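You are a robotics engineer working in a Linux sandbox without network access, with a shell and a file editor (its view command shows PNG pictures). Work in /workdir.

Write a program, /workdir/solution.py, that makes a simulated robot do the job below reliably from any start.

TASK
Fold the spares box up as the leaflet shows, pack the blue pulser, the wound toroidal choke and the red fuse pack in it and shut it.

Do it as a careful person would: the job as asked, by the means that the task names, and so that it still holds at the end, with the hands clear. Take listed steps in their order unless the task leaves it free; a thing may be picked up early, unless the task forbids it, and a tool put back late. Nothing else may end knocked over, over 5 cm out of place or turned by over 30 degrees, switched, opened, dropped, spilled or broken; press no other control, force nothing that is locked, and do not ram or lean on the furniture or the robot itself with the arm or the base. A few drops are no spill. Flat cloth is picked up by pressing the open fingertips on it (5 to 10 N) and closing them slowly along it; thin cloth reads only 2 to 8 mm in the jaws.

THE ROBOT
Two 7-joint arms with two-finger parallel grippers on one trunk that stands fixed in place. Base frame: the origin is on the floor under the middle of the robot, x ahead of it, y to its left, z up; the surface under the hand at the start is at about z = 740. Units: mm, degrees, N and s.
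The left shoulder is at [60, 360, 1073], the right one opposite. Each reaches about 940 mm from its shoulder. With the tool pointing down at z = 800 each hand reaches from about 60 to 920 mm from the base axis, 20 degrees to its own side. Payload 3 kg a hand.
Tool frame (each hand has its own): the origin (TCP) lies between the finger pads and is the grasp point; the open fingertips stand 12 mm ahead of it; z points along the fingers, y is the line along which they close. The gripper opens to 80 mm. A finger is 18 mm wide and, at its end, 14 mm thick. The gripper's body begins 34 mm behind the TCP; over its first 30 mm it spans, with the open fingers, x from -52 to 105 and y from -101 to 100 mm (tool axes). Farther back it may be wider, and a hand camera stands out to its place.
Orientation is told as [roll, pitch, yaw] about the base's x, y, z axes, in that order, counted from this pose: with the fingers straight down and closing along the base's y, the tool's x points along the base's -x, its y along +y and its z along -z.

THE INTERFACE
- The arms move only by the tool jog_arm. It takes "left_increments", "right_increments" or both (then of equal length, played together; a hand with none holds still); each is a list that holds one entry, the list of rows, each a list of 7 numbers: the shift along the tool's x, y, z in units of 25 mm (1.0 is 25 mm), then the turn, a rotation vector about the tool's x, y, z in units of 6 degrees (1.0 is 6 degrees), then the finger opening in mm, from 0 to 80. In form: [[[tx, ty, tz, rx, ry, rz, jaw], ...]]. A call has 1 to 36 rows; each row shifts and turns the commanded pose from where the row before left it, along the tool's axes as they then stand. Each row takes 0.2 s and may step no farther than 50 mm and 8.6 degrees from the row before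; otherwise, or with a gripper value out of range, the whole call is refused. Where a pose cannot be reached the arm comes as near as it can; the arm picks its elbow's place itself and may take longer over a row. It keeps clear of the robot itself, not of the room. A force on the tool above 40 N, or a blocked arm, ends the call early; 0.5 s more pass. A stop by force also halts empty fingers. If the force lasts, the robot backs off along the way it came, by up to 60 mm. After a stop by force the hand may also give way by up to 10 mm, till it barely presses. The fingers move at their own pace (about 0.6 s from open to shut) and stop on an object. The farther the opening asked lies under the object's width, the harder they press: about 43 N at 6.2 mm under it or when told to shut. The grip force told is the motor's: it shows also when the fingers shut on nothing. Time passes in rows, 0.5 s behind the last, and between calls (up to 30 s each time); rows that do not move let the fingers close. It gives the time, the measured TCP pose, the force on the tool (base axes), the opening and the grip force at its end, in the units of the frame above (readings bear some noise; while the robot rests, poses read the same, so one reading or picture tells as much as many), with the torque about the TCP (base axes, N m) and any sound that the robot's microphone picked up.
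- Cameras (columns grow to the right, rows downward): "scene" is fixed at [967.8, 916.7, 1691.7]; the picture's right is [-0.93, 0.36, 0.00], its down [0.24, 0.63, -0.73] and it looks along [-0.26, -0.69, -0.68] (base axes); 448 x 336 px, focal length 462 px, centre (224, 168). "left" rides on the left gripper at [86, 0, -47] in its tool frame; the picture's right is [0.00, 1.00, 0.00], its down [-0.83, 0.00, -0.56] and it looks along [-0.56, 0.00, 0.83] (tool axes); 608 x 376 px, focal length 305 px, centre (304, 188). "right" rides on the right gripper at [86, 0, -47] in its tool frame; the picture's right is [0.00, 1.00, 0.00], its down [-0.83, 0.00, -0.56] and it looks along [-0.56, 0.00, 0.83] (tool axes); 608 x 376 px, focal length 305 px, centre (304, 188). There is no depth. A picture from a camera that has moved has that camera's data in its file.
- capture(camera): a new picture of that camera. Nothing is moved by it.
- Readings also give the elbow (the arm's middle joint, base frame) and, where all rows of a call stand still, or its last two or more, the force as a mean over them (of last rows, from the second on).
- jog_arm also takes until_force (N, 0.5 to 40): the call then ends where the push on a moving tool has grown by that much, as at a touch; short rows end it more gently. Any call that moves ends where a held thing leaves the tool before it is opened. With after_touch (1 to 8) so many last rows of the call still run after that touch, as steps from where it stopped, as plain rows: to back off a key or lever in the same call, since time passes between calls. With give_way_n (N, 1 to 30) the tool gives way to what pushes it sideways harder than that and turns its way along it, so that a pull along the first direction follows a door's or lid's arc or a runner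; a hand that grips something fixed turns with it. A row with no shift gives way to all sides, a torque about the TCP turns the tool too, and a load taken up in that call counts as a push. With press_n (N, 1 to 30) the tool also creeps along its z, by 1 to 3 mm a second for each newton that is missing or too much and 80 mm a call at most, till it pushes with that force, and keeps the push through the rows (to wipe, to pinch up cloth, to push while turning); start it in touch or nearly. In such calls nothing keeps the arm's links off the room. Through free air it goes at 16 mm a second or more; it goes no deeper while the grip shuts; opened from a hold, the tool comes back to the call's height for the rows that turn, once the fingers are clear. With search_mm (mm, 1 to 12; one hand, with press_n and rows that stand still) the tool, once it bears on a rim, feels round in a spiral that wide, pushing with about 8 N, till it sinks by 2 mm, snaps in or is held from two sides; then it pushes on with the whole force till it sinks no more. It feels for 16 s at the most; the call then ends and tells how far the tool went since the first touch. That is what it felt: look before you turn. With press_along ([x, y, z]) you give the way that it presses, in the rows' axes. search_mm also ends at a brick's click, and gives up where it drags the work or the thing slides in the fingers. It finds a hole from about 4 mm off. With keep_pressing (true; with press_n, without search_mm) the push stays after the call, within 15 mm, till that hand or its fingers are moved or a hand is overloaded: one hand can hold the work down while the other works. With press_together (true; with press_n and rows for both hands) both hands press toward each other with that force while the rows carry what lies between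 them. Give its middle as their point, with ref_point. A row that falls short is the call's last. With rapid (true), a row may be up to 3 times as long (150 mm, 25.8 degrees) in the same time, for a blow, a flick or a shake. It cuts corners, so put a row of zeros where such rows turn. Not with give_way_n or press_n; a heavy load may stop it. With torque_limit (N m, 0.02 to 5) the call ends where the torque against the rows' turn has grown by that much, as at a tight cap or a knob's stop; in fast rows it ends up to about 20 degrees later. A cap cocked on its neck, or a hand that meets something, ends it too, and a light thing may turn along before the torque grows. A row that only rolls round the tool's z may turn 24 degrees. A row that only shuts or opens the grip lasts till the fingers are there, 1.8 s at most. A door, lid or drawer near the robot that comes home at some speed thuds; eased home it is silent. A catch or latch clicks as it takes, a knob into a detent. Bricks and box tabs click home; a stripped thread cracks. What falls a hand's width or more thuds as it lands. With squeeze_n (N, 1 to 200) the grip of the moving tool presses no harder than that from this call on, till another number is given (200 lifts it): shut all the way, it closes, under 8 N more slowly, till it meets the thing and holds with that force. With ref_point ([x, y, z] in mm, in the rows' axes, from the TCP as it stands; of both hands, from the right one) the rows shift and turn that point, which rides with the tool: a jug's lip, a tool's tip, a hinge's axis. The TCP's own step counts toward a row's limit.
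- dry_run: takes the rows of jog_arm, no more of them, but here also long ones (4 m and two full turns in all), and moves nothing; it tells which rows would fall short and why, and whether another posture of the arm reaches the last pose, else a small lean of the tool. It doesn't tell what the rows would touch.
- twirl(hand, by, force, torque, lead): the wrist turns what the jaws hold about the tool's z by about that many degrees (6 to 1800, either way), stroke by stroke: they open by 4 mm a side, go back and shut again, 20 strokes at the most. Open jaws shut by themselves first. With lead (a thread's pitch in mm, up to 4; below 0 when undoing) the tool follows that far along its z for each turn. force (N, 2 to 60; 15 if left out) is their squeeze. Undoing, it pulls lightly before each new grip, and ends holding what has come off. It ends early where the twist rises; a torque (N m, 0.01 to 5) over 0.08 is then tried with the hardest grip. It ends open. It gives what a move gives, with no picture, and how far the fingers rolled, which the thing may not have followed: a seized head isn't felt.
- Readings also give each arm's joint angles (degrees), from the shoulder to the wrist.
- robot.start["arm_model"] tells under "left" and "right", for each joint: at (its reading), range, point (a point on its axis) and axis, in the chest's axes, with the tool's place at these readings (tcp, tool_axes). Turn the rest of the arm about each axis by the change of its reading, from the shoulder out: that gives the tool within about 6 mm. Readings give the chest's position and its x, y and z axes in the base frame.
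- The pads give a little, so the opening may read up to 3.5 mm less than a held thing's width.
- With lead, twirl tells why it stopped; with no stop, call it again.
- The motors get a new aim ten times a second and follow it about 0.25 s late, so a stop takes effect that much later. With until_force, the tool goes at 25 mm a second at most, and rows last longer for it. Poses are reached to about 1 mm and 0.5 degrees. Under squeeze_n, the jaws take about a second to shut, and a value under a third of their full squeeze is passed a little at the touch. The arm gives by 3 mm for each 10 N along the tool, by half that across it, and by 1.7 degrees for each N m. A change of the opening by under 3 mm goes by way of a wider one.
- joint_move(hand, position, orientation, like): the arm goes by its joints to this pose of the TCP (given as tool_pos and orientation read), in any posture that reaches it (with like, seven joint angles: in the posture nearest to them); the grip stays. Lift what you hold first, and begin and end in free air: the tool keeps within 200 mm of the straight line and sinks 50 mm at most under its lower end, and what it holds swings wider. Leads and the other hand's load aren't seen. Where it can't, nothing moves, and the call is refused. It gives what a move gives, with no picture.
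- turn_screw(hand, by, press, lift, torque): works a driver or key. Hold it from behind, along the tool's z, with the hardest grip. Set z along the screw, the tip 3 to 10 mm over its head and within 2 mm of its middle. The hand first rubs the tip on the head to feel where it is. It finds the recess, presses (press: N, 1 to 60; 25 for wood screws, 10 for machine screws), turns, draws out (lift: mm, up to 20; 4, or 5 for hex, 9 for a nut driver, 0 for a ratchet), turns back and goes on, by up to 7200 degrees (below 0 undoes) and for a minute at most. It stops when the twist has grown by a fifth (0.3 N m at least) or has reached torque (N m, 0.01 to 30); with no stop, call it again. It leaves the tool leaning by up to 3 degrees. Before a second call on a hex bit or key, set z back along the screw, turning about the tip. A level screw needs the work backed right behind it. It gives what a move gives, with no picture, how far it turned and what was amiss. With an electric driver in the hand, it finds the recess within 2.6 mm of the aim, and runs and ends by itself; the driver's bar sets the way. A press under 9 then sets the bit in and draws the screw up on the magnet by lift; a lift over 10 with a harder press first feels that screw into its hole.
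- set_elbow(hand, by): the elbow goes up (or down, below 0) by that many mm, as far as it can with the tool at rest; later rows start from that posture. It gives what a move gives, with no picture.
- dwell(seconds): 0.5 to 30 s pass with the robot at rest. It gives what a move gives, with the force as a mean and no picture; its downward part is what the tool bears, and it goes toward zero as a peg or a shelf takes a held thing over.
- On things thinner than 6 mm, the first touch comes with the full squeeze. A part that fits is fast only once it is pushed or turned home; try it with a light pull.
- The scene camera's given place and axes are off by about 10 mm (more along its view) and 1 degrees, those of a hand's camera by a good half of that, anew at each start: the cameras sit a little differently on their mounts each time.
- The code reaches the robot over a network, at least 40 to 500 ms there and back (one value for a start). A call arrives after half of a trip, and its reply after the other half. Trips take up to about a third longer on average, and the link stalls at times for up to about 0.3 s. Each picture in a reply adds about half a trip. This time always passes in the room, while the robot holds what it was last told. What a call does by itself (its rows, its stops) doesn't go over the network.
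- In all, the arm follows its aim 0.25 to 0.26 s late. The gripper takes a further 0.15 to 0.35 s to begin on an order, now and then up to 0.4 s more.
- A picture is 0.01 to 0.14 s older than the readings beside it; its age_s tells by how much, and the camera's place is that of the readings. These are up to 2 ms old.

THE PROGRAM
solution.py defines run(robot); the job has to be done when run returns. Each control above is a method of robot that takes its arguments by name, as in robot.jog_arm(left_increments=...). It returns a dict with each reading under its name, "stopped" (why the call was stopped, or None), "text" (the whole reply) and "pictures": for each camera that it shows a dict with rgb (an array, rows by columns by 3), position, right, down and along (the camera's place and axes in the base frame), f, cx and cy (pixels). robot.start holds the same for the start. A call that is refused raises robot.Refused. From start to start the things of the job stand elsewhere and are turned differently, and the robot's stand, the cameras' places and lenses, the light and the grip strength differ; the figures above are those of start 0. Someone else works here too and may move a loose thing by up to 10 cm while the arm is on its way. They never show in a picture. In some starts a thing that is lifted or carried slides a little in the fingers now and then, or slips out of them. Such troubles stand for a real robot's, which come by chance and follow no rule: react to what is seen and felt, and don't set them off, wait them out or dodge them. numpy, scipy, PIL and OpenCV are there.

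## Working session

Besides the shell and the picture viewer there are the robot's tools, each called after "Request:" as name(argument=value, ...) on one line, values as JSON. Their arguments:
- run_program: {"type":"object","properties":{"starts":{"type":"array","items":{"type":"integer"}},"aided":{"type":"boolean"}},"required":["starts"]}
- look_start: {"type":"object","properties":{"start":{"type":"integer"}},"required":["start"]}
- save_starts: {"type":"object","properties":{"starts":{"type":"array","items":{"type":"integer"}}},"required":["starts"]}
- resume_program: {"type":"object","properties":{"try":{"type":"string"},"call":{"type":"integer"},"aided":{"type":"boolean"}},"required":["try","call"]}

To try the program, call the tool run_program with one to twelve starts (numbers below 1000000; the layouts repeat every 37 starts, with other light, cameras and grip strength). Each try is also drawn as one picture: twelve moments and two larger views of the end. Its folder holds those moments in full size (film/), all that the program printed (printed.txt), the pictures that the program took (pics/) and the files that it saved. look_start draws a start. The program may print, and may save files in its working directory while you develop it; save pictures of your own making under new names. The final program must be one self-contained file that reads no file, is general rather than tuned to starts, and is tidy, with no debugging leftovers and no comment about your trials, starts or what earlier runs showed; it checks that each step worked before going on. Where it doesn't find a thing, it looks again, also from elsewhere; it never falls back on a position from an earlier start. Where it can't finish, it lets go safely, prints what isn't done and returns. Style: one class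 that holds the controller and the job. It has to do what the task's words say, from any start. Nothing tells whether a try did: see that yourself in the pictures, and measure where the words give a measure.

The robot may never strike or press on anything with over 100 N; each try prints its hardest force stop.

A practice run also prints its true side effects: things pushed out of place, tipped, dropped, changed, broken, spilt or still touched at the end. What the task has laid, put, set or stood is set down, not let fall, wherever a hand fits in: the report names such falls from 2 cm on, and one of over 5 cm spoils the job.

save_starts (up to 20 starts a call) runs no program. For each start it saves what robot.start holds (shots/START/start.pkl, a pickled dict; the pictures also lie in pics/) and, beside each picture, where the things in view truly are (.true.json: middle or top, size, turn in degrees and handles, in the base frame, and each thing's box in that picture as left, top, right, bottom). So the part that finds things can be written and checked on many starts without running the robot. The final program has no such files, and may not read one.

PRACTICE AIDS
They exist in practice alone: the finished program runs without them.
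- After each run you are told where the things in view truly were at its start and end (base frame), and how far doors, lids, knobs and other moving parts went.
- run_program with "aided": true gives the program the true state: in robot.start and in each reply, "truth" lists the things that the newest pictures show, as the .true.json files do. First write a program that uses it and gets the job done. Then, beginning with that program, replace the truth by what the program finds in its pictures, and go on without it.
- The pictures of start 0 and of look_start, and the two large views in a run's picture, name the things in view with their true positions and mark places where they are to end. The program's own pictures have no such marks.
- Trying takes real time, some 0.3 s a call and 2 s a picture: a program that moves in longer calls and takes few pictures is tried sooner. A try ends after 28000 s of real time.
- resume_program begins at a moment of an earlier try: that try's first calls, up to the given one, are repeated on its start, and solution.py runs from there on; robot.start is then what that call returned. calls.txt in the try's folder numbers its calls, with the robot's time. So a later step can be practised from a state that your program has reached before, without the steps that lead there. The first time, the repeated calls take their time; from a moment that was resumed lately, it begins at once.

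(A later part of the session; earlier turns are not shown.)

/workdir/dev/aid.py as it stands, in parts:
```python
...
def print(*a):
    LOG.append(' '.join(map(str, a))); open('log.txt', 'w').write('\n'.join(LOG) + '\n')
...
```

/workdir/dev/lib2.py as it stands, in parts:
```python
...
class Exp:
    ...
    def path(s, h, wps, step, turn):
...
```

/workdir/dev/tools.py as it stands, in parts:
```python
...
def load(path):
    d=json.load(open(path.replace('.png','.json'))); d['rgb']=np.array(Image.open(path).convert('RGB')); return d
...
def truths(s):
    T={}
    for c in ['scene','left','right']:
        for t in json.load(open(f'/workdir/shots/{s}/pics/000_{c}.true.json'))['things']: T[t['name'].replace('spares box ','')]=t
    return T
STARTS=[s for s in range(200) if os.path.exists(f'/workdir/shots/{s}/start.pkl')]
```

```bash
cd /workdir && ls && ls src dev && cat src/a_head.py src/b_motion.py
```

```text
dev
pics
runs
shots
solution.py
src
start0
dev:
L
aid.py
clr.py
e1.py
e10.py
e11.py
e12.py
e13.py
e14.py
e15.py
e2.py
e3.py
e4.py
e5.py
e6.py
e7.py
e8.py
e9.py
kin.py
lay.py
lay2.py
lib.py
lib2.py
mk
need.py
sheet.py
st.py
tools.py
top.py

src:
a_head.py
b_motion.py
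d_job.py
e_run.py
"""Folds the spares box up, packs the three parts into it and shuts it.

The job is planned in the box frame: its origin lies on the table under the middle of the box's
floor, y points to the lid and z up. The "lid hand" works from the +y and -x sides and the "tray
hand" from the -y and +x sides; x is mirrored where that keeps the arms from crossing.

A hand's pose is [x, y, z, az, lx, ly, jaw]: the point between the fingertips, the azimuth of its
camera, the lean of its wrist toward x and y, and the opening. Units are mm, degrees and N.
"""
import re

import cv2
import numpy as np
from scipy.spatial.transform import Rotation

HANDS = ('left', 'right')
POSE = ('x', 'y', 'z', 'az', 'lx', 'ly', 'jaw')
TABLE = 740.0
SHOULDER = {'left': np.array([60., 360, 1073]), 'right': np.array([60., -360, 1073])}
MID_AZIMUTH = {'left': 97., 'right': 263.}  # the middle of each wrist's range
ARM_SPAN = 705.0  # shoulder to wrist, a little short of stretched
FINGER = 9.0  # half a finger's width
SKIM = 0.9  # height at which a fingertip meets the edge of flat card

# The blank's creases, and the widths of the panels beyond them.
SIDE_X, SIDE_WIDTH = 81.5, 48.3
WING_X, WING_WIDTH = 77.0, 39.5
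FLAP_Y, FLAP_WIDTH = 275.2, 39.8
EAR_Y, WALL_Y, TOP_Y, INNER_Y = 75.7, 79.1, 127.2, 133.8
CARD = 3.0

# Size of each part, and its place in the box with the camera's azimuth there.
PARTS = {'blue pulser': (46, 55, 21), 'wound toroidal choke': (42, 42, 20), 'red fuse pack': (52, 30, 20)}
PLACES = {'blue pulser': (-34, -14), 'wound toroidal choke': (34, -14), 'red fuse pack': (0, 41)}


def vec(*values):
    return np.array(values, float)


def unit(v):
    return v / np.linalg.norm(v)


def cos(degrees):
    return np.cos(np.radians(degrees))


def sin(degrees):
    return np.sin(np.radians(degrees))


def heading(degrees):
    return vec(cos(degrees), sin(degrees))


def azimuth(v):
    return np.degrees(np.arctan2(v[1], v[0]))


def wrap(angle, middle=0.0):
    return (angle - middle + 180) % 360 - 180 + middle


def rotation(rotvec):
    return cv2.Rodrigues(np.radians(np.asarray(rotvec, float)))[0]


def to(x=None, y=None, z=None, **more):
    """A waypoint in the box frame; what it leaves out stays as it is. n is its least number of rows."""
    return {key: value for key, value in dict(x=x, y=y, z=z, **more).items() if value is not None}


class BoxPacker:
    def __init__(self, robot):
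        self.robot = robot
        self.reading = robot.start
        self.aim = {hand: self.measured(hand) for hand in HANDS}
        self.origin, self.yaw, self.mirror = vec(0, 0, TABLE), 0.0, 1
        self.lid_hand, self.tray_hand = HANDS
        self.first_origin = self.origin
        self.angle = {}
        self.free_z = 130.0

    # ------------------------------------------------------------------ frames

    @property
    def box_axes(self):
        return rotation((0, 0, self.yaw)) * (self.mirror, 1, 1)

    @staticmethod
    def tool_axes(pose):
        return rotation((-pose[5], pose[4], 0)) @ rotation((0, 0, pose[3])) * (1, -1, -1)

    def other(self, hand):
        return HANDS[1 - HANDS.index(hand)]

    def measured(self, hand):
        axes = Rotation.from_euler('xyz', self.reading[hand + '_orientation'], degrees=True).as_matrix()
        axes = axes * (-1, 1, -1)
        up = -axes[:, 2]
        lean = heading(azimuth(up)) * np.degrees(np.arctan2(np.hypot(*up[:2]), up[2]))
        camera = azimuth(rotation((lean[1], -lean[0], 0)) @ axes[:, 0])
        return vec(*(self.reading[hand + '_tool_pos'] - 12 * up), wrap(camera, MID_AZIMUTH[hand]), *lean,
                   np.clip(self.reading[hand + '_width'], 0, 80))

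    def in_box(self, pose):
        axes = self.box_axes.T
        return vec(*axes @ (pose[:3] - self.origin), azimuth(axes[:2, :2] @ heading(pose[3])),
                   *axes[:2, :2] @ pose[4:6], pose[6])

    def in_base(self, hand, pose):
        axes = self.box_axes
        camera = wrap(azimuth(axes[:2, :2] @ heading(pose[3])), MID_AZIMUTH[hand])
        return vec(*(axes @ pose[:3] + self.origin), camera, *axes[:2, :2] @ pose[4:6], pose[6])

    def resolve(self, hand, waypoint, before=None):
        """The pose in the base frame that a waypoint stands for."""
        local = self.in_box(self.aim[hand] if before is None else before)
        return self.in_base(hand, vec(*(waypoint.get(key, value) for key, value in zip(POSE, local))))

    def place(self, hand):
        return self.in_box(self.measured(hand))

    def force(self, hand):
        return self.box_axes.T @ self.reading[hand + '_force']

    def stretch(self, hand, pose):
        """How far the wrist is from the shoulder in this pose."""
        up = -self.tool_axes(pose)[:, 2]
        gap = SHOULDER[hand] - pose[:3] - 222 * up
        return np.hypot(gap @ up, np.linalg.norm(np.cross(gap, up)) - 88)

    # ------------------------------------------------------------------ motion

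    def interpolate(self, hand, waypoints):
        pose, poses = self.aim[hand], []
        for waypoint in waypoints:
            goal = self.resolve(hand, waypoint, pose)
            step = goal - pose
            rows = np.ceil(max(np.linalg.norm(step[:3]) / 40, np.linalg.norm(step[3:6]) / 7.5, waypoint.get('n', 1)))
            poses += [vec(*(pose + step * i / rows)[:6], goal[6]) for i in range(1, int(rows) + 1)]
            pose = goal
        return poses

    def increments(self, pose, poses):
        rows = []
        for goal in poses:
            old, new = self.tool_axes(pose), self.tool_axes(goal)
            shift = goal[:3] - pose[:3] - 12 * (new[:, 2] - old[:, 2])
            turn = Rotation.from_matrix(old.T @ new).as_rotvec(degrees=True)
            rows.append(vec(*old.T @ shift / 25, *turn / 6, goal[6]).tolist())
            pose = goal
        return [rows]

    def jog(self, tracks, **options):
        rows = {hand + '_increments': self.increments(self.aim[hand], poses) for hand, poses in tracks.items()}
        self.reading = self.robot.jog_arm(**rows, **options)
        self.aim.update({hand: poses[-1].copy() for hand, poses in tracks.items()})
        text = self.reading['text']
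        for hand in HANDS:
            if self.reading['stopped'] or f'{hand} hand out of reach' in text:
                self.aim[hand][:6] = self.measured(hand)[:6]
        return text

    def move(self, paths, resumes=2, **options):
        """Leads the hands through their waypoints together, going on after a passing jolt. Returns what was told."""
        tracks = {hand: self.interpolate(hand, waypoints) for hand, waypoints in paths.items()}
        told = ''
        while any(tracks.values()):
            rows = max(map(len, tracks.values()))
            tracks = {hand: poses + poses[-1:] * (rows - len(poses)) for hand, poses in tracks.items()}
            before = {hand: self.aim[hand].copy() for hand in HANDS}
            text = self.jog({hand: poses[:36] for hand, poses in tracks.items()}, **options)
            told += text
            if any(float(short) > 4 for short in re.findall(r'short by ([\d.]+) mm', text)):
                raise InterruptedError('a hand could not reach its place')
            if not self.reading['stopped']:
                tracks = {hand: poses[36:] for hand, poses in tracks.items()}
                continue
            if resumes == 0:
                raise InterruptedError('a hand was stopped')
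            resumes -= 1
            row = re.search(r'row (\d+)', self.reading['stopped'])
            done = max(0, (int(row.group(1)) if row else min(rows, 36)) - 2)
            for hand in HANDS:
                rest = ([before[hand]] + tracks[hand])[done:] if hand in tracks else [before[hand]]
                tracks[hand] = [self.aim[hand] + (rest[0] - self.aim[hand]) * i / 4 for i in (1, 2, 3)] + rest
        return told

    def go(self, hand, *waypoints, **options):
        return self.move({hand: waypoints}, **options)

    def upward(self, hand):
        return to(z=max(self.free_z, self.aim[hand][2] - TABLE), n=3)

    def rise(self):
        self.move({hand: [self.upward(hand)] for hand in HANDS})

    def station(self, places):
        """Brings both hands above new places. Where one has to turn, they first make room for each other."""
        places = {hand: dict(place, z=self.free_z) for hand, place in places.items()}
        goals = {hand: self.resolve(hand, places[hand]) for hand in HANDS}
        paths = {hand: [self.upward(hand)] for hand in HANDS}
        if max(abs(goals[hand][3] - self.aim[hand][3]) for hand in HANDS) > 20:
            steps = [goals[hand] - self.aim[hand] for hand in HANDS]
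            rows = int(max(max(abs(step[3]) / 7, np.linalg.norm(step[:3]) / 35) for step in steps)) + 1
            for poses, n in ((self.aim, 4), (goals, rows)):
                local = {hand: self.in_box(poses[hand]) for hand in HANDS}
                apart = unit(vec(-1, 1))
                lack = max(0, 250 - (local[self.lid_hand] - local[self.tray_hand])[:2] @ apart)
                for hand, share in ((self.lid_hand, .5), (self.tray_hand, -.5)):
                    x, y = local[hand][:2] + apart * lack * share
                    paths[hand].append(to(x, y, max(self.free_z, local[hand][2]), az=local[hand][3], lx=0, ly=0, n=n))
        self.move({hand: paths[hand] + [dict(places[hand], n=4)] for hand in HANDS})
        for hand in HANDS:
            self.aim[hand][:6] += .4 * (self.measured(hand) - self.aim[hand])[:6]
        return places

    def hold_and_reach(self, worker, start, hold, height=CARD, press=20):
        """The worker goes down to its start while the other hand pins the card to the table."""
        holder = self.other(worker)
        self.station({worker: start, holder: hold})
        rows = int(self.free_z / 35) + 1
        touch = height + FINGER * sin(np.hypot(hold['lx'], hold['ly']))
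        self.move({worker: [dict(start, z=start['z'] + 9, n=rows), to(z=start['z'] + 3, n=3), to(z=start['z'], n=4)],
                   holder: [dict(hold, z=touch + 8, n=rows), to(z=touch + 1, n=3), to(z=touch - press / 2.3, n=4)]})
        if self.force(holder)[2] < .8 * press:
            self.bear_on(holder, lambda depth: to(z=touch - depth), vec(0, 0, 1), press / 2.3 + 2.5, press - 1)

    def skim_table(self, hand):
        """Brings the fingertips to just above the table top, so that they meet the edge of the card."""
        for _ in range(4):
            z = self.place(hand)[2]
            if z < 1.4 and self.force(hand)[2] < 3:
                return
            self.aim[hand][2] += z - SKIM if z >= 1.4 else -.7
            self.go(hand, to(z=SKIM, n=max(1, int(z * 1.5))))

    def bear_on(self, hand, waypoint_at, away, depth, push):
        """Pushes deeper until the card pushes back along `away`; returns the depth that it took."""
        lack = 0
        for _ in range(3):
            depth += min(2.5, lack / 1.5)
            self.go(hand, dict(waypoint_at(depth), n=4), to(n=2))
            lack = push - self.force(hand) @ away
            if lack < 2.5:
                break
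        return depth
```

```bash
cd /workdir && cat src/d_job.py src/e_run.py
```

```text
    # ------------------------------------------------------------------ folding

    def step(self, what, done, action, panels=(), tries=2):
        """Repeats an action until the pictures show that it has worked."""
        for _ in range(tries):
            if done():
                return
            try:
                action()
            except InterruptedError as trouble:
                print(f'{what}: {trouble}')
            self.rise()
            self.survey(panels)
        if not done():
            raise RuntimeError(what)

    def stagger(self):
        """Sideways room between the hands that keeps the far arm off the near one when they work along y."""
        in_line = abs(self.box_axes[:2, 1] @ unit(self.origin[:2]))
        return np.interp(in_line, (.87, 1), (15, 45))

    def crease(self, panel):
        """Hand, point on the crease, outward azimuth and width of a panel that is folded up from the table."""
        if panel == 'flap':
            return self.lid_hand, vec(-self.stagger() / 2, FLAP_Y), 90, FLAP_WIDTH
        side = -1 if 'left' in panel else 1
        x, y, width = (SIDE_X, 0, SIDE_WIDTH) if 'side' in panel else (WING_X, 200, WING_WIDTH)
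        return self.lid_hand if side < 0 else self.tray_hand, vec(side * x, y), 90 - 90 * side, width

    def lift_edge(self, hand, across, outward, width, angle):
        """Catches a flat panel's edge by friction and bends it up, so that a gap stays under it."""
        for _ in range(3):
            self.skim_table(hand)
            depth = self.bear_on(hand, lambda d: across(FINGER + width - d, SKIM), vec(*outward, 0), 6, 12)
            arc = np.r_[2, 5, 8, 12, np.linspace(17, angle, 4)]
            self.go(hand, *(across(FINGER + width * cos(a) - depth, SKIM + width * sin(a)) for a in arc))
            caught = self.force(hand) @ vec(*outward, 1) > 3
            self.origin = self.origin - self.box_axes[:, :2] @ outward * (depth - 3)
            self.go(hand, across(width + 17, 4 + width * sin(angle), n=3), to(z=7, n=2), to(z=2.5, n=2))
            if caught:
                return

    def fold_panel(self, panel, bend_to, lean, hold_at, hold_lean):
        """Folds a side, wing or flap by bend_to degrees, from which it springs back by about two fifths."""
        hand, hinge, az, width = self.crease(panel)
        outward = heading(az)

        def across(distance, z, tilt=0, **more):
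            return to(*(hinge + outward * distance), z, lx=tilt * outward[0], ly=tilt * outward[1], **more)

        def under_edge(angle):
            return across(FINGER + (width - 4) * cos(angle), max(2.5, (width - 4) * sin(angle) - 6.5))

        def on_face(angle, **more):
            radius, off = .66 * width, CARD / 2 + FINGER * abs(sin(angle + lean))
            return across(radius * cos(angle) + off * sin(angle), radius * sin(angle) - off * cos(angle), lean, **more)

        hold = across(-hold_at, 0, -hold_lean, az=az + 180, jaw=60)
        if panel == 'flap':
            hold.update(x=-hinge[0], jaw=40)
        now = self.angle[panel]
        first = float(np.clip(now - 15, 12, 60))
        self.hold_and_reach(hand, across(width + 15, SKIM if now < 10 else under_edge(first)['z'], az=az, jaw=20), hold)
        if now < 10:
            self.lift_edge(hand, across, outward, width, 38)
        path = [dict(under_edge(first), n=3)] + [under_edge(a) for a in np.linspace(first, 76, 8)[1:]]
        if bend_to > 90:
            sweep = np.linspace(95, bend_to, 2 + int(bend_to - 95) // 15)
            path += [on_face(a, n=2) for a in sweep] + [to(n=14)]
            path += [on_face(a) for a in sweep[::-2]] + [across(22, .8 * width, lean, n=2)]
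        self.go(hand, *path, across(width + 15, width, n=3))

    def fold_sides(self):
        left, right = 'left side', 'right side'
        self.step('raising the first side', lambda: self.angle[left] > 22,
                  lambda: self.fold_panel(left, 76, 0, 112, 6), [left])
        self.step('folding the second side', lambda: self.angle[right] > 72,
                  lambda: self.fold_panel(right, 158, 15, 115, 12), [right])
        self.step('folding the first side', lambda: self.angle[left] > 72,
                  lambda: self.fold_panel(left, 158, 20, 128, 0), [left])

    def fold_ear(self, side, end, bend_to):
        """Swings an ear inward with the pad of the outer finger; low at first, lest the side lean in."""
        hand, jaw = self.lid_hand if end > 0 else self.tray_hand, 32

        def at(angle, z):
            off = CARD / 2 + 7 * abs(cos(angle)) + FINGER * abs(sin(angle))
            return to(side * (SIDE_X - 40 * sin(angle) + off * cos(angle) - 7 - jaw / 2),
                      end * (EAR_Y + 40 * cos(angle) + off * sin(angle)), z)

        hold = to(end * min(self.stagger(), 35), -end * 115, az=-end * 90, lx=0, ly=-end * 18, jaw=70)
        self.hold_and_reach(hand, dict(at(-36, 11), az=end * 90, lx=0, ly=end * 12, jaw=jaw), hold)
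        self.go(hand, *(at(a, 11) for a in (-15, 0, 15, 30, 45)), at(60, 14), at(75, 18), at(90, 20),
                *(at(a, 20) for a in np.linspace(102, bend_to, 5)), to(n=18),
                *(at(a, 24) for a in np.linspace(bend_to - 15, 45, 5)))

    def fold_ears(self):
        for end, name, bend_to, least in ((-1, 'front', 154, 65), (1, 'back', 154, 65)):
            for side, ear in ((-1, f'left {name} ear'), (1, f'right {name} ear')):
                self.step(f'folding a {name} ear', lambda: self.angle[ear] > least,
                          lambda: self.fold_ear(side, end, bend_to), [ear])

    def back_hold(self):
        return to(-self.stagger(), 114, az=90, lx=0, ly=20, jaw=50)

    def curl_front(self):
        """Creases the inner wall and stands it up. Pushing down on its edge keeps the narrow wall top from giving way."""
        hand, width = self.tray_hand, 46

        def across(distance, z, **more):
            return to(0, -INNER_Y - distance, z, **more)

        def on_edge(angle):
            overlap = np.interp(angle, (25, 90), (5, 18))
            return across(FINGER - 4 + width * cos(angle), max(2.5, 2 + width * sin(angle) - overlap))

        def on_face(angle):
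            return across(*(vec(FINGER, 3) + 27 * heading(angle) + CARD / 2 * heading(angle - 90)), n=2)

        now = self.front_slope()
        first = float(np.clip(now - 20, 12, 50))
        start = across(width + 15, SKIM if now < 12 else on_edge(first)['z'], az=-90, lx=0, ly=0, jaw=12)
        self.hold_and_reach(hand, start, self.back_hold())
        if now < 12:
            self.lift_edge(hand, across, vec(0, -1), width, 52)
        self.go(hand, dict(on_edge(first), n=3), *(on_edge(a) for a in np.linspace(first, 90, 10)[1:]),
                *(on_face(a) for a in (115, 132, 149)), to(n=8), across(2, 32, n=2), across(28, 55, n=2))

    def front_slope(self):
        return self.angle['front wall'] + self.angle['wall top'] + self.angle['inner wall']

    def raise_front(self):
        hand = self.tray_hand

        def at(angle):
            return to(0, -WALL_Y - 50 * cos(angle) + 20 * sin(angle / 9), 22 + 49 * sin(angle), ly=angle / 9)

        self.hold_and_reach(hand, to(0, -135, 22, az=0, lx=0, ly=0, jaw=60), self.back_hold())
        self.go(hand, to(y=-130, jaw=0, n=6), *(at(a) for a in np.linspace(10, 88, 9)), to(n=10),
                to(y=-105, jaw=70, ly=0, n=4), to(y=-115, z=110, n=2))

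    def roll_front(self):
        """Stands the front wall up, rolls the inner wall over the ears and down, and presses its tabs into the slots."""
        hand = self.tray_hand

        def pad(y, z, lean=-15, jaw=60, n=2):
            """Places the end of the inner finger's pad."""
            return to(0, y - jaw / 2 * cos(lean), z + jaw / 2 * sin(lean), ly=lean, jaw=jaw, n=n)

        on_back_ears = to(0, EAR_Y + 2, az=90, lx=0, ly=20, jaw=80)
        self.hold_and_reach(hand, dict(pad(-160, 57), az=0, lx=0), on_back_ears, height=51)
        self.go(self.lid_hand, to(y=EAR_Y - 1, z=42, jaw=61, n=5))
        self.go(hand, pad(-124, 58, n=3), pad(-103, 65), pad(-70, 66, n=3), pad(-58, 55), pad(-54, 42),
                pad(-51, 29, jaw=50), pad(-53, 18, -17, 36, 3))
        told = self.go(hand, to(y=-73, z=13, jaw=0, n=3), to(n=2))
        told += self.go(hand, to(y=-EAR_Y, z=11, ly=-8, n=4))
        told += self.go(hand, to(y=-EAR_Y, z=10, ly=0, n=4))
        self.go(self.lid_hand, to(z=80, n=3))
        for _ in range(3):
            told += self.go(hand, to(z=3, n=3)) + self.go(hand, to(n=3), to(z=-7, n=6), to(n=4), squeeze_n=2)
            told += self.go(hand, to(z=0, n=4), squeeze_n=200)
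            if 'click' in told:
                break
        self.go(hand, to(z=9, n=2), to(jaw=70, n=4))

    def fold_front(self):
        panels = ['front wall', 'wall top', 'inner wall']
        self.step('lifting the inner wall', lambda: self.front_slope() > 55, self.curl_front, panels)
        self.step('raising the front wall', lambda: self.angle['front wall'] > 28, self.raise_front, panels)
        self.step('locking the inner wall', lambda: self.front_slope() > 255, self.roll_front, panels)

    def slid(self):
        return self.box_axes[:, 1] @ (self.first_origin - self.origin)

    def slide_needed(self, lid_points, tray_points):
        """The least slide along y after which the hands reach these points, best within the blank's first place."""
        back = self.slid()

        def excess(slide):
            return max(self.stretch(hand, self.in_base(hand, vec(x, y + slide, 0, 0, 0, 0, 0))) - ARM_SPAN
                       for hand, points in ((self.lid_hand, lid_points), (self.tray_hand, tray_points))
                       for x, y in points)

        wanted = back - np.clip(back, -20, 90)
        return min(wanted + np.arange(-240, 200, 5.), key=lambda slide: (max(0, excess(slide)), abs(slide - wanted)))

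    def park_place(self, hand):
        """Over the box's edge on the hand's own side, out of the other's way."""
        side = 1 if hand == 'left' else -1
        local = self.in_box(vec(380, 300 * side, TABLE + 230, 90 * side, 0, 0, 60))
        return dict(zip(POSE, local))

    def slide_blank(self, distance):
        """Draws the flat blank along its own length, with fingertips pressed on the lid."""
        hand, press = self.lid_hand, to(0, 170, az=90, lx=0, ly=0, jaw=80)
        self.station({hand: press, self.tray_hand: self.park_place(self.tray_hand)})
        self.go(hand, dict(press, z=12), to(z=5, n=3), to(z=-.5, n=3), to(y=170 + distance, n=int(abs(distance) / 8) + 2),
                to(z=12, n=3))
        self.origin = self.origin + self.box_axes[:, 1] * distance * .8

    def slide_tray(self, distance):
        """Draws the box along its own length by its front wall."""
        hand, grip = self.tray_hand, to(0, -EAR_Y, az=0, lx=0, ly=0, jaw=50)
        self.station({hand: grip, self.lid_hand: to(-60, 110, az=90, lx=0, ly=0, jaw=50)})
        self.go(hand, dict(grip, z=22, n=5), to(jaw=0, n=5), to(y=distance - EAR_Y, n=int(abs(distance) / 20) + 2), to(n=2),
                to(jaw=50, n=4))
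        self.origin = self.origin + self.box_axes[:, 1] * distance

    def bring_in_reach(self, slide, lid_points, tray_points):
        def needed():
            return self.slide_needed(lid_points, tray_points)

        self.step('sliding the box into reach', lambda: abs(needed()) < 12, lambda: slide(needed()))

    def raise_lid(self):
        """Folds the back wall by swinging the lid up with a finger on its flap."""
        hand, x, lean = self.lid_hand, self.stagger() / 2, 15
        flap = self.angle['flap']

        def at(angle, bend, **more):
            corner = (vec(WALL_Y, CARD / 2) + (FLAP_Y - WALL_Y) * heading(angle) + 28 * heading(angle + bend)
                      + CARD / 2 * heading(angle + bend - 90))
            return to(-x, *(corner + FINGER * heading(-lean)), **more)

        self.hold_and_reach(hand, at(0, flap - 25, az=90, lx=0, ly=lean, jaw=40),
                            to(x, -20, az=-90, lx=0, ly=0, jaw=60), height=7)
        self.free_z = 210.0
        self.go(hand, at(0, flap + 32, n=3), *(at(a, flap + 32) for a in range(3, 41, 5)))
        self.go(hand, *(at(a, flap + 32) for a in range(43, 89, 5)), to(n=15))
        self.go(hand, *(at(a, flap + 28) for a in range(82, 39, -7)), at(38, flap - 30, n=3))

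    def fold_lid(self):
        self.bring_in_reach(self.slide_tray, [(-134, 200), (-25, 350)], [(134, 200), (50, 200), (10, 172)])
        for wing, lean in (('left wing', 20), ('right wing', 4)):
            self.step('folding a wing', lambda: self.angle[wing] > 87,
                      lambda: self.fold_panel(wing, 178, lean, 130, 20 - lean), [wing])
        self.step('folding the flap', lambda: self.angle['flap'] > 48, lambda: self.fold_panel('flap', 112, 15, 103, 0), ['flap'])
        if self.slid() > 100:
            self.bring_in_reach(self.slide_tray, [(-25, 365)], [(0, 40)])
        self.step('folding the back wall', lambda: self.angle['back wall'] > 20, self.raise_lid, ['back wall', 'lid'])

    def fold_tray(self):
        self.bring_in_reach(self.slide_blank, [(-145, 0), (100, 150), (-100, 150)], [(145, 0), (-100, -150), (100, -150), (0, -195)])
        self.fold_sides()
        self.fold_ears()
        self.fold_front()

    # ------------------------------------------------------------------ shutting

    def shut_lid(self):
        """One hand swings the lid over; the other keeps the box from sliding and then tucks the flap in."""
        pusher, tucker, x, lean = self.lid_hand, self.tray_hand, self.stagger() / 2, 22
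        length, top = FLAP_Y - WALL_Y, TOP_Y - WALL_Y + CARD / 2

        def behind(slope):
            corner = vec(WALL_Y, CARD / 2) + length * heading(slope)
            along = heading(max(slope, 90 - lean))
            return to(-x, *(corner - 20 * along + (FINGER + CARD / 2) * heading(-lean)))

        def on_lid(slope, **more):
            radius, off = np.interp(slope, (90, 135), (128, 102)), CARD / 2 + FINGER * abs(sin(slope + lean))
            return to(-x, *(vec(WALL_Y, top) + radius * heading(slope) + off * heading(slope - 90)), **more)

        def tuck(y, z, n=3):
            return to(x, y - FINGER * cos(25), z - FINGER * sin(25), n=n)

        first = min(self.angle['back wall'] + self.angle['lid'], 70) - 14
        places = self.station({pusher: dict(behind(first), az=90, lx=0, ly=lean, jaw=40),
                               tucker: dict(tuck(-100, 30), az=-90, lx=0, ly=-25, jaw=50)})
        self.move({pusher: [places[pusher], behind(first)], tucker: [places[tucker], tuck(-100, 30), tuck(-82, 30)]})
        self.go(pusher, *(behind(a) for a in np.linspace(first, 90, 12)))
        self.go(pusher, *(on_lid(a) for a in range(95, 131, 5)))
        self.go(tucker, tuck(-135, 30), dict(tuck(-135, 76), jaw=30))
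        self.go(pusher, *(on_lid(a) for a in np.linspace(135, 158, 6)))
        self.go(tucker, tuck(-100, 76), tuck(-85, 69), tuck(-72, 66))
        self.go(tucker, tuck(-64, 66))
        self.move({pusher: [on_lid(163, n=3), on_lid(170, n=4)], tucker: [to(n=3), tuck(-68, 64, 4)]})
        self.go(tucker, tuck(-130, 66, 4))
        self.go(pusher, on_lid(176, n=3), on_lid(181, n=4), to(n=10))
        self.go(pusher, to(z=75, n=3))


def run(robot):
    BoxPacker(robot).run()
```

```bash
cd /workdir && cat dev/aid.py dev/mk dev/L dev/tools.py dev/sheet.py dev/clr.py dev/need.py
```

```text
LOG = []
def print(*a):
    LOG.append(' '.join(map(str, a))); open('log.txt', 'w').write('\n'.join(LOG) + '\n')
import pickle, sys, traceback
np.set_printoptions(precision=1, suppress=True, linewidth=200)
SHORT = {'left side': 'LS', 'right side': 'RS', 'left front ear': 'LF', 'right front ear': 'RF', 'left back ear': 'LB', 'right back ear': 'RB', 'front wall': 'FW', 'wall top': 'WT', 'inner wall': 'IW', 'back wall': 'BW', 'lid': 'LID', 'left wing': 'LW', 'right wing': 'RW', 'flap': 'FL'}
class Spy:
    def __init__(s, robot): s.r = robot; s.start = robot.start; s.Refused = robot.Refused; s.n = 0; s.T = {}; s.note(robot.start); s.pics = []
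    def note(s, res):
        s.T.update({t['name'].replace('spares box ', '').replace('lid ', ''): t for t in res.get('truth', [])})
    def __getattr__(s, k):
        def f(**kw):
            res = getattr(s.r, k)(**kw); s.n += 1; s.note(res)
            if k == 'capture': s.pics.append((s.n, kw['camera']))
            return res
        return f
class Logged(BoxPacker):
    def __init__(s, robot):
        super().__init__(Spy(robot)); s.seen = {}; s.tipped = False; s.records = []
    def true_angles(s):
        sw = lambda k: k if s.mirror > 0 else k.replace('left', '#').replace('right', 'left').replace('#', 'right')
        return {k: s.robot.T[sw(k)]['now'] for k in SHORT if sw(k) in s.robot.T}
    def true_pose(s):
        T = s.robot.T; b = T.get('spares box')
        if not b: return None
        C = vec(*b['centre'][:2], TABLE); y = rotation((0, 0, b['yaw']))[:, 1]
        return C - y * WALL_Y * (1 - cos(b['tilt'])), b['yaw'], b['tilt']
    def state(s):
        now = {}; p = s.true_pose()
        if p: now['box'] = f"{(s.box_axes.T @ (p[0] - s.origin))[:2].round().astype(int)}{wrap(p[1] - s.yaw):.0f}t{p[2]:.0f}"
        now.update({SHORT[k]: f"{v:.0f}".replace('-0', '0') for k, v in s.true_angles().items()})
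        ch = {k: v for k, v in now.items() if (v != s.seen.get(k) if k == 'box' else abs(float(v) - float(s.seen.get(k, 0))) > 1)}
        s.seen.update(ch); return ' '.join(f'{k}={v}' for k, v in ch.items())
    def jog(s, tracks, **o):
        text = super().jog(tracks, **o); L = s.reading
        st = [f.name for f in traceback.extract_stack() if f.name not in ('jog', 'move', 'go', '<lambda>', '<genexpr>')]
        extra = [l[:32] if 'passed its limit' in l else l[:200] for l in text.split('\n') if not l.startswith(('time_s', 'left_', 'right_', 'chest', 'left joints', 'right joints', 'stops so'))]
        t = f"#{s.robot.n} {st[-1]} t{L['time_s']:.0f}"
        for h in tracks: t += f" {'A' if h == s.lid_hand else 'B'}{s.place(h)[:3]} F{s.force(h).round().astype(int)} w{L[h + '_width']:.0f}"
        print(t, '|', s.state(), *('// ' + e for e in extra)); s.dump(); return text
    def dump(s):
        keep = {k: v for k, v in s.__dict__.items() if k not in ('robot', 'reading', 'records', 'seen', 'views')}
        s.records.append(pickle.dumps(dict(n=s.robot.n, state=keep, T=s.robot.T, pics=list(s.robot.pics), true=s.true_angles(), meas={h: s.measured(h) for h in HANDS})))
        pickle.dump(s.records, open('records.pkl', 'wb'))
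class Aided(Logged):
    def survey(s, panels=()):
        for h in HANDS: s.robot.capture(camera=h)
        s.origin, s.yaw, _ = s.true_pose(); s.angle.update(s.true_angles()); s.dump()
    def find_box(s):
        s.angle = dict.fromkeys(SHORT, 0.); s.origin, s.yaw, _ = s.true_pose(); s.first_origin = s.origin
        n = vec(-s.origin[1], s.origin[0], 0); ax = s.box_axes
        if ax[:, 1] @ n < 0: s.lid_hand, s.tray_hand = 'right', 'left'
        s.mirror = -1 if (ax[:, 0] @ n > 0) == (s.lid_hand == 'left') else 1
        print('yaw', s.yaw, s.origin, s.lid_hand, s.mirror)
#!/bin/bash
# mk 'python statements' [class] [run call]
cd /workdir; cat src/[a-d]_*.py dev/aid.py > solution.py
python3 - "$@" >> solution.py <<'P'
import sys,glob,pickle
a=sys.argv[1:]; cls=a[1] if len(a)>1 else 'Aided'
print(f"def run(robot):\n    s = {cls}(robot)")
if len(a)>2:
    f=glob.glob(f'/workdir/runs/{a[2]}*/**/records.pkl',recursive=True)[0]
    R=[pickle.loads(r) for r in pickle.load(open(f,'rb'))]; r=[r for r in R if r['n']<=int(a[3])][-1]
    print(f"    r = pickle.loads({pickle.dumps(r)!r}); s.__dict__.update(r['state']); s.robot.T = {{**r['T'], **s.robot.T}}; s.robot.n = {a[3]}")
print("    try:\n        "+a[0]+"\n    except Exception: print(traceback.format_exc()[-600:])")
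P
#!/bin/bash
d=$(ls -d /workdir/runs/$1* | tail -1); cat $(find $d -name log.txt) | sed 's/  */ /g; s/\[ /[/g; s/ \]/]/g' | grep -v -E '^#[0-9]+ (station|rise) .*\| *(box=\S+ \S+)? *$'
import numpy as np, cv2, json, os, pickle
from PIL import Image
def load(path):
    d=json.load(open(path.replace('.png','.json'))); d['rgb']=np.array(Image.open(path).convert('RGB')); return d
def proj(pic,P):
    d=np.asarray(P,float)-np.array(pic['position'])
    z=d@np.array(pic['along'])
    return np.stack([pic['cx']+pic['f']*(d@np.array(pic['right']))/z, pic['cy']+pic['f']*(d@np.array(pic['down']))/z],-1)
def truths(s):
    T={}
    for c in ['scene','left','right']:
        for t in json.load(open(f'/workdir/shots/{s}/pics/000_{c}.true.json'))['things']: T[t['name'].replace('spares box ','')]=t
    return T
STARTS=[s for s in range(200) if os.path.exists(f'/workdir/shots/{s}/start.pkl')]
import sys,glob,os
from PIL import Image, ImageDraw
run=sorted(glob.glob('/workdir/runs/'+(sys.argv[1] if sys.argv[1]!='last' else '')+'*'))[-1]
fs=[f for f in sorted(glob.glob(run+'/pics/*.png')) if not os.path.basename(f).startswith('000')]
sel=sys.argv[2] if len(sys.argv)>2 else ':'
cols=int(sys.argv[3]) if len(sys.argv)>3 else 3
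sc=float(sys.argv[4]) if len(sys.argv)>4 else 1
print(run,len(fs))
idx=list(range(len(fs)))
idx=[idx[int(i)] for i in sel.split(',')] if ':' not in sel else eval(f'idx[{sel}]')
w,h=int(608*sc),int(376*sc)
W=Image.new('RGB',(w*min(cols,len(idx)),h*((len(idx)+cols-1)//cols)))
for i,k in enumerate(idx):
    f=fs[k]; im=Image.open(f).convert('RGB')
    if 'scene' in f and len(sys.argv)>5:
        x,y,ww=map(int,sys.argv[5].split(',')); im=im.crop((x,y,x+ww,y+ww*376//608))
    im=im.resize((int(im.width*h/im.height),h),Image.LANCZOS)
    ImageDraw.Draw(im).text((3,3),f'{k} '+os.path.basename(f),fill=(255,0,255))
    W.paste(im,(w*(i%cols),h*(i//cols)))
W.save('/workdir/pics/a.png')
import sys; sys.path.insert(0,'/workdir/dev')
from tools import *
def R(a): a=np.radians(a); return np.array([[np.cos(a),-np.sin(a),0],[np.sin(a),np.cos(a),0],[0,0,1]])
SH={'left':np.array([60,360.,1073]),'right':np.array([60,-360.,1073])}
U=lambda v:v/np.linalg.norm(v)
def arm(h,C,M,p):
    tip=C+M@np.array(p[:3],float); up=U(M@np.array([np.tan(np.radians(p[3])),np.tan(np.radians(p[4])),1]))
    T=tip+222*up; d=SH[h]-T; W=T+88*U(d-up*(d@up)); v=W-SH[h]; L=np.linalg.norm(v); v/=L
    a=(L*L+327**2-393**2)/(2*L); E=SH[h]+a*v+np.sqrt(max(0,327**2-a*a))*U(np.array([0,0,1])-v*v[2])
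    k=[E,W,T+30*up,tip+110*up]
    return np.concatenate([np.linspace(u,w,12) for u,w in zip(k,k[1:])]),L
def gap(A,B,C,M,pa,pb):
    a,la=arm(A,C,M,pa); b,lb=arm(B,C,M,pb)
    return round(np.linalg.norm(a[:,None]-b,axis=2).min()),round(max(la,lb))
if __name__=='__main__':
  C=np.array([397,-4,740.]); M=R(-93)
  print('038 trig',gap('left','right',C,M,(0,305,22,0,0),(0,166,5,0,-18)),'039 ok',gap('left','right',C,M,(-25,291,28,0,0),(26,162,5,0,-18)),gap('left','right',C,M,(-25,249,7,0,15),(26,162,5,0,-18)),'037 ok',gap('left','right',np.array([388,44,740.]),R(-87),(0,290,30,0,0),(0,166,5,0,-20)),'wings',gap('left','right',C,M,(-52,215,8,-15,0),(33,215,5,18,0)),'shut',gap('left','right',C,M,(-25,-9,74,0,20),(25,-75,61,0,-25)))
  C=np.array([507,-12,740.]); print('front',gap('left','right',C,M,(-45,118,5,0,20),(0,-77,71,0,10)),'ear',gap('left','right',C,M,(-45,-45,20,0,-12),(25,115,5,0,15)),gap('left','right',C,M,(-25,-70,20,0,-12),(25,115,5,0,15)),gap('left','right',C,M,(-25,45,20,0,12),(25,-115,5,0,-15)))
  for s in [s for s in STARTS if s<37 or s==44]:
    b=truths(s)['spares box']; C=np.array([*b['centre'][:2],740]); M=R(b['yaw'])
    n=U(np.array([-C[1],C[0],0])); A='left' if M[:,1]@n>0 else 'right'; B='right' if A=='left' else 'left'
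    m=-1 if (M[:,0]@n>0)==(A=='left') else 1; M=M*[m,1,1]
    g=lambda pa,pb,d=0: gap(A,B,C+M[:,1]*d,M,pa,pb)[0]
    d=next(d for d in range(0,-300,-5) if max(gap(A,B,C+M[:,1]*d,M,pa,pb)[1] for pa,pb in (((-130,225,0,0,0),(33,205,3,18,0)),((-33,225,0,-18,0),(130,205,3,0,0)),((-25,329,0,0,0),(25,170,3,0,-8))))<705)
    print(s,b['centre'][2],'e',round(np.degrees(np.arctan2(abs(M[:,0]@n),abs(M[:,1]@n)))),
      'side',g((-100,25,35,-8,0),(28,-25,3,12,0)),g((-49,25,20,-22,0),(48,-25,3,0,0)),g((-28,25,3,-12,0),(49,-25,20,22,0)),
      'earF',g((-45,130,3,0,18),(-110,-110,11,0,-12)),g((-25,-60,20,0,-12),(45,130,3,0,18)),
      'earB',g((110,110,11,0,12),(45,-130,3,0,-18)),g((-45,-130,3,0,-18),(25,45,20,0,12)),
      'front',g((-45,130,5,0,20),(10,-77,71,0,10)),'tip',g((-30,235,3,0,18),(25,104,160,0,-20),max(d,-100)),
      'wing',g((-93,225,28,-8,0),(33,205,3,18,0),d),g((-52,225,8,-18,0),(33,205,3,18,0),d),'flap',g((-25,291,28,0,8),(25,170,3,0,-8),d),d)
import sys; sys.path.insert(0,'/workdir/dev')
from tools import *
def R(a): a=np.radians(a); return np.array([[np.cos(a),-np.sin(a)],[np.sin(a),np.cos(a)]])
SH={'left':np.array([60,360.]),'right':np.array([60,-360.])}
for s in [s for s in STARTS if s<37 or s==44]:
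    T=truths(s); b=T['spares box']; C=np.array(b['centre'][:2]); M=R(b['yaw'])
    n=np.array([-C[1],C[0]])/np.linalg.norm(C)
    A='left' if M[:,1]@n>0 else 'right'; B='right' if A=='left' else 'left'
    m=-1 if (M[:,0]@n>0)==(A=='left') else 1; M=M*[m,1]
    def need(pa,pb):
        best=None
        for d in sorted(range(-300,300,5),key=abs):
            w=max([np.linalg.norm(C+M@(np.array(p)+[0,d])-SH[h]) for h,ps in((A,pa),(B,pb)) for p in ps])
            if w<797: return d
    t=need([(-143,10),(-30,10),(-90,115),(-45,118)],[(143,-10),(30,-10),(90,-115),(20,-194),(0,-76)])
    l=need([(-130,200),(-33,200),(-25,329)],[(33,200),(130,200),(25,170)])
    ps=[(M.T@(np.array(T[k]['centre'][:2])-C)).round().astype(int).tolist() for k in('blue pulser','wound toroidal choke','red fuse pack')]
    print(s,C,b['yaw'],A[0],m,'eff',round(np.degrees(np.arctan2(abs(M[:,0]@n),abs(M[:,1]@n)))),'tray',t,'lid',l,ps)
```

```bash
cd /workdir && ls pics | head -50; ls runs | tail -8; dev/L 061 | tail -40
```

```text
a.png
all.png
s0_left.png
s0_right.png
s0_scene.png
054_start6
055_start6
056_start6
057_start6
058_start6
059_start6
060_start6
061_start6
#94 station t230 A[-131.2 198.7 129.7] F[0 0 0] w20 B[53.8 199.2 130.4] F[-1 0 0] w60 | box=[0 0]0t0 LS=89 RS=89 LF=90 RF=90 LB=85 RB=85 FW=90 WT=78 IW=101
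#95 hold_and_reach t233 A[-132.1 198.8 1.4] F[0 0 0] w20 B[53.2 201.1 3.2] F[0 -4 14] w60 | 
#96 bear_on t235 B[53.2 201.1 3.1] F[0 -7 18] w60 | 
#97 skim_table t236 A[-132.2 199.8 1.2] F[0 0 0] w20 | 
#98 bear_on t238 A[-124.1 200.8 0.5] F[-10 1 2] w20 | box=[2 1]0t0
#99 lift_edge t240 A[-111.2 200. 25.3] F[-1 0 -1] w20 | box=[2 2]0t0 LW=7
#100 lift_edge t242 A[-134.6 199.7 1.9] F[-1 0 0] w20 | box=[-1 2]0t0
#101 skim_table t244 A[-134.2 199.9 0.3] F[0 1 0] w20 | 
#102 bear_on t245 A[-125.6 199.1 0.4] F[-13 -3 6] w20 | 
#103 lift_edge t248 A[-115.4 199.5 23.] F[-9 -1 1] w20 | LW=43
#104 lift_edge t250 A[-134.3 199.3 1.2] F[0 0 0] w20 | box=[-4 2]0t0 LW=17
#105 fold_panel t258 A[-53.6 200.3 8.2] F[-7 -1 9] w21 | LW=172
#106 fold_panel t261 A[-132.5 199.8 38.2] F[0 -1 0] w20 | LW=98
#111 hold_and_reach t269 B[131.8 200.1 1.3] F[-1 0 -1] w20 A[-52.3 200. 5.3] F[-3 -3 19] w60 | box=[-1 1]0t0 LW=95
#112 bear_on t271 B[124.3 199.7 1.3] F[8 0 0] w20 | 
#113 bear_on t273 B[123.9 199.9 1.7] F[10 -1 -1] w20 | RW=2
#114 lift_edge t275 B[114.5 200. 26.7] F[9 -1 3] w20 | box=[-2 1]0t0 RW=37
#115 lift_edge t277 B[133.9 199.7 2.4] F[-1 0 0] w20 | box=[4 1]0t0 RW=13
#116 fold_panel t285 B[53.1 200.1 7.4] F[4 -5 10] w20 | RW=172
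#117 fold_panel t288 B[131.3 199.9 39.2] F[0 0 0] w20 | RW=98
#121 station t297 A[-20.1 342.4 130.2] F[0 -1 0] w20 B[21.2 159. 130.] F[0 0 0] w40 | box=[0 0]0t0 // stopped in row 24 (left hand): the arm was blocked (arm near the other arm); the commanded pose is now the measured one
#122 station t299 A[-18.8 340.5 129.9] F[0 -1 -1] w20 B[19.3 159.8 130.1] F[1 0 0] w40 | // stopped in row 6 (left hand): the arm was blocked (arm near the other arm); the commanded pose is now the measured one
#123 station t301 A[-19.3 341.4 130.2] F[1 -1 0] w20 B[19.1 160.9 130.1] F[0 0 -1] w40 | // stopped in row 6 (left hand): the arm was blocked (arm near the other arm); the commanded pose is now the measured one
folding the flap: a hand was stopped
#127 station t305 A[-13.2 336.4 130.4] F[0 0 0] w20 B[13.7 166.2 131.3] F[0 0 0] w40 | // stopped in row 7 (left hand): the arm was blocked (arm near the other arm); the commanded pose is now the measured one
#128 station t306 A[-13.4 335.9 130.] F[0 0 0] w20 B[13.1 166.8 130.1] F[0 0 0] w40 | // stopped in row 5 (left hand): the arm was blocked (arm near the other arm); the commanded pose is now the measured one
#129 station t308 A[-13.2 335.8 130.] F[1 0 -1] w20 B[13. 166.8 130.] F[0 -1 0] w40 | // stopped in row 6 (left hand): the arm was blocked (arm near the other arm); the commanded pose is now the measured one
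folding the flap: a hand was stopped
Traceback (most recent call last):
 File "solution.py", line 590, in run
 s.fold_lid(); s.shut_lid()
 ~~~~~~~~~~^^
 File "solution.py", line 486, in fold_lid
 self.step('folding the flap', lambda: self.angle['flap'] > 48, lambda: self.fold_panel('flap', 112, 15, 103, 0), ['flap'])
 ~~~~~~~~~^^^^^^^^^^^^^^^^^^^^^^^^^^^^^^^^^^^^^^^^^^^^^^^^^^^^^^^^^^^^^^^^^^^^^^^^^^^^^^^^^^^^^^^^^^^^^^^^^^^^^^^^^^^^^^^^^
 File "solution.py", line 264, in step
 raise RuntimeError(what)
RuntimeError: folding the flap
```

View /workdir/start0/pics/000_right.png

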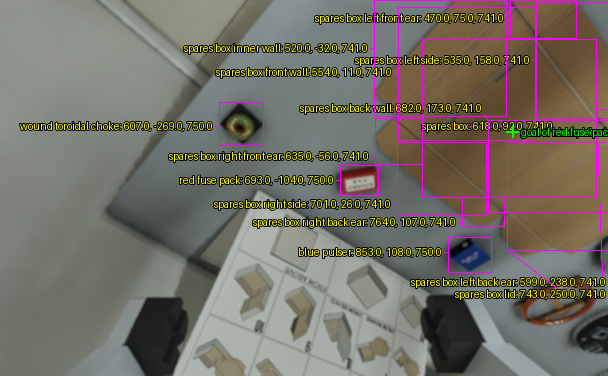

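```bash
cd /workdir && python3 - <<'E'
import sys; sys.path.insert(0,'dev')
from tools import *
best=[]
for s in STARTS:
    for c in ('left','right'):
        for t in json.load(open(f'shots/{s}/pics/000_{c}.true.json'))['things']:
            if 'leaflet' in t['name']:
                b=t['box']; 
                best.append(((b[2]-b[0])*(b[3]-b[1]),s,c,b,t.get('centre'),t.get('size'),t.get('tilt')))
best.sort(reverse=True)
for b in best[:8]: print(b)
T=truths(6)
for k,t in T.items(): print(k,{a:b for a,b in t.items() if a not in('name','box')})
E
```

```text
Traceback (most recent call last):
  File "<stdin>", line 8, in <module>
KeyError: 'box'
```

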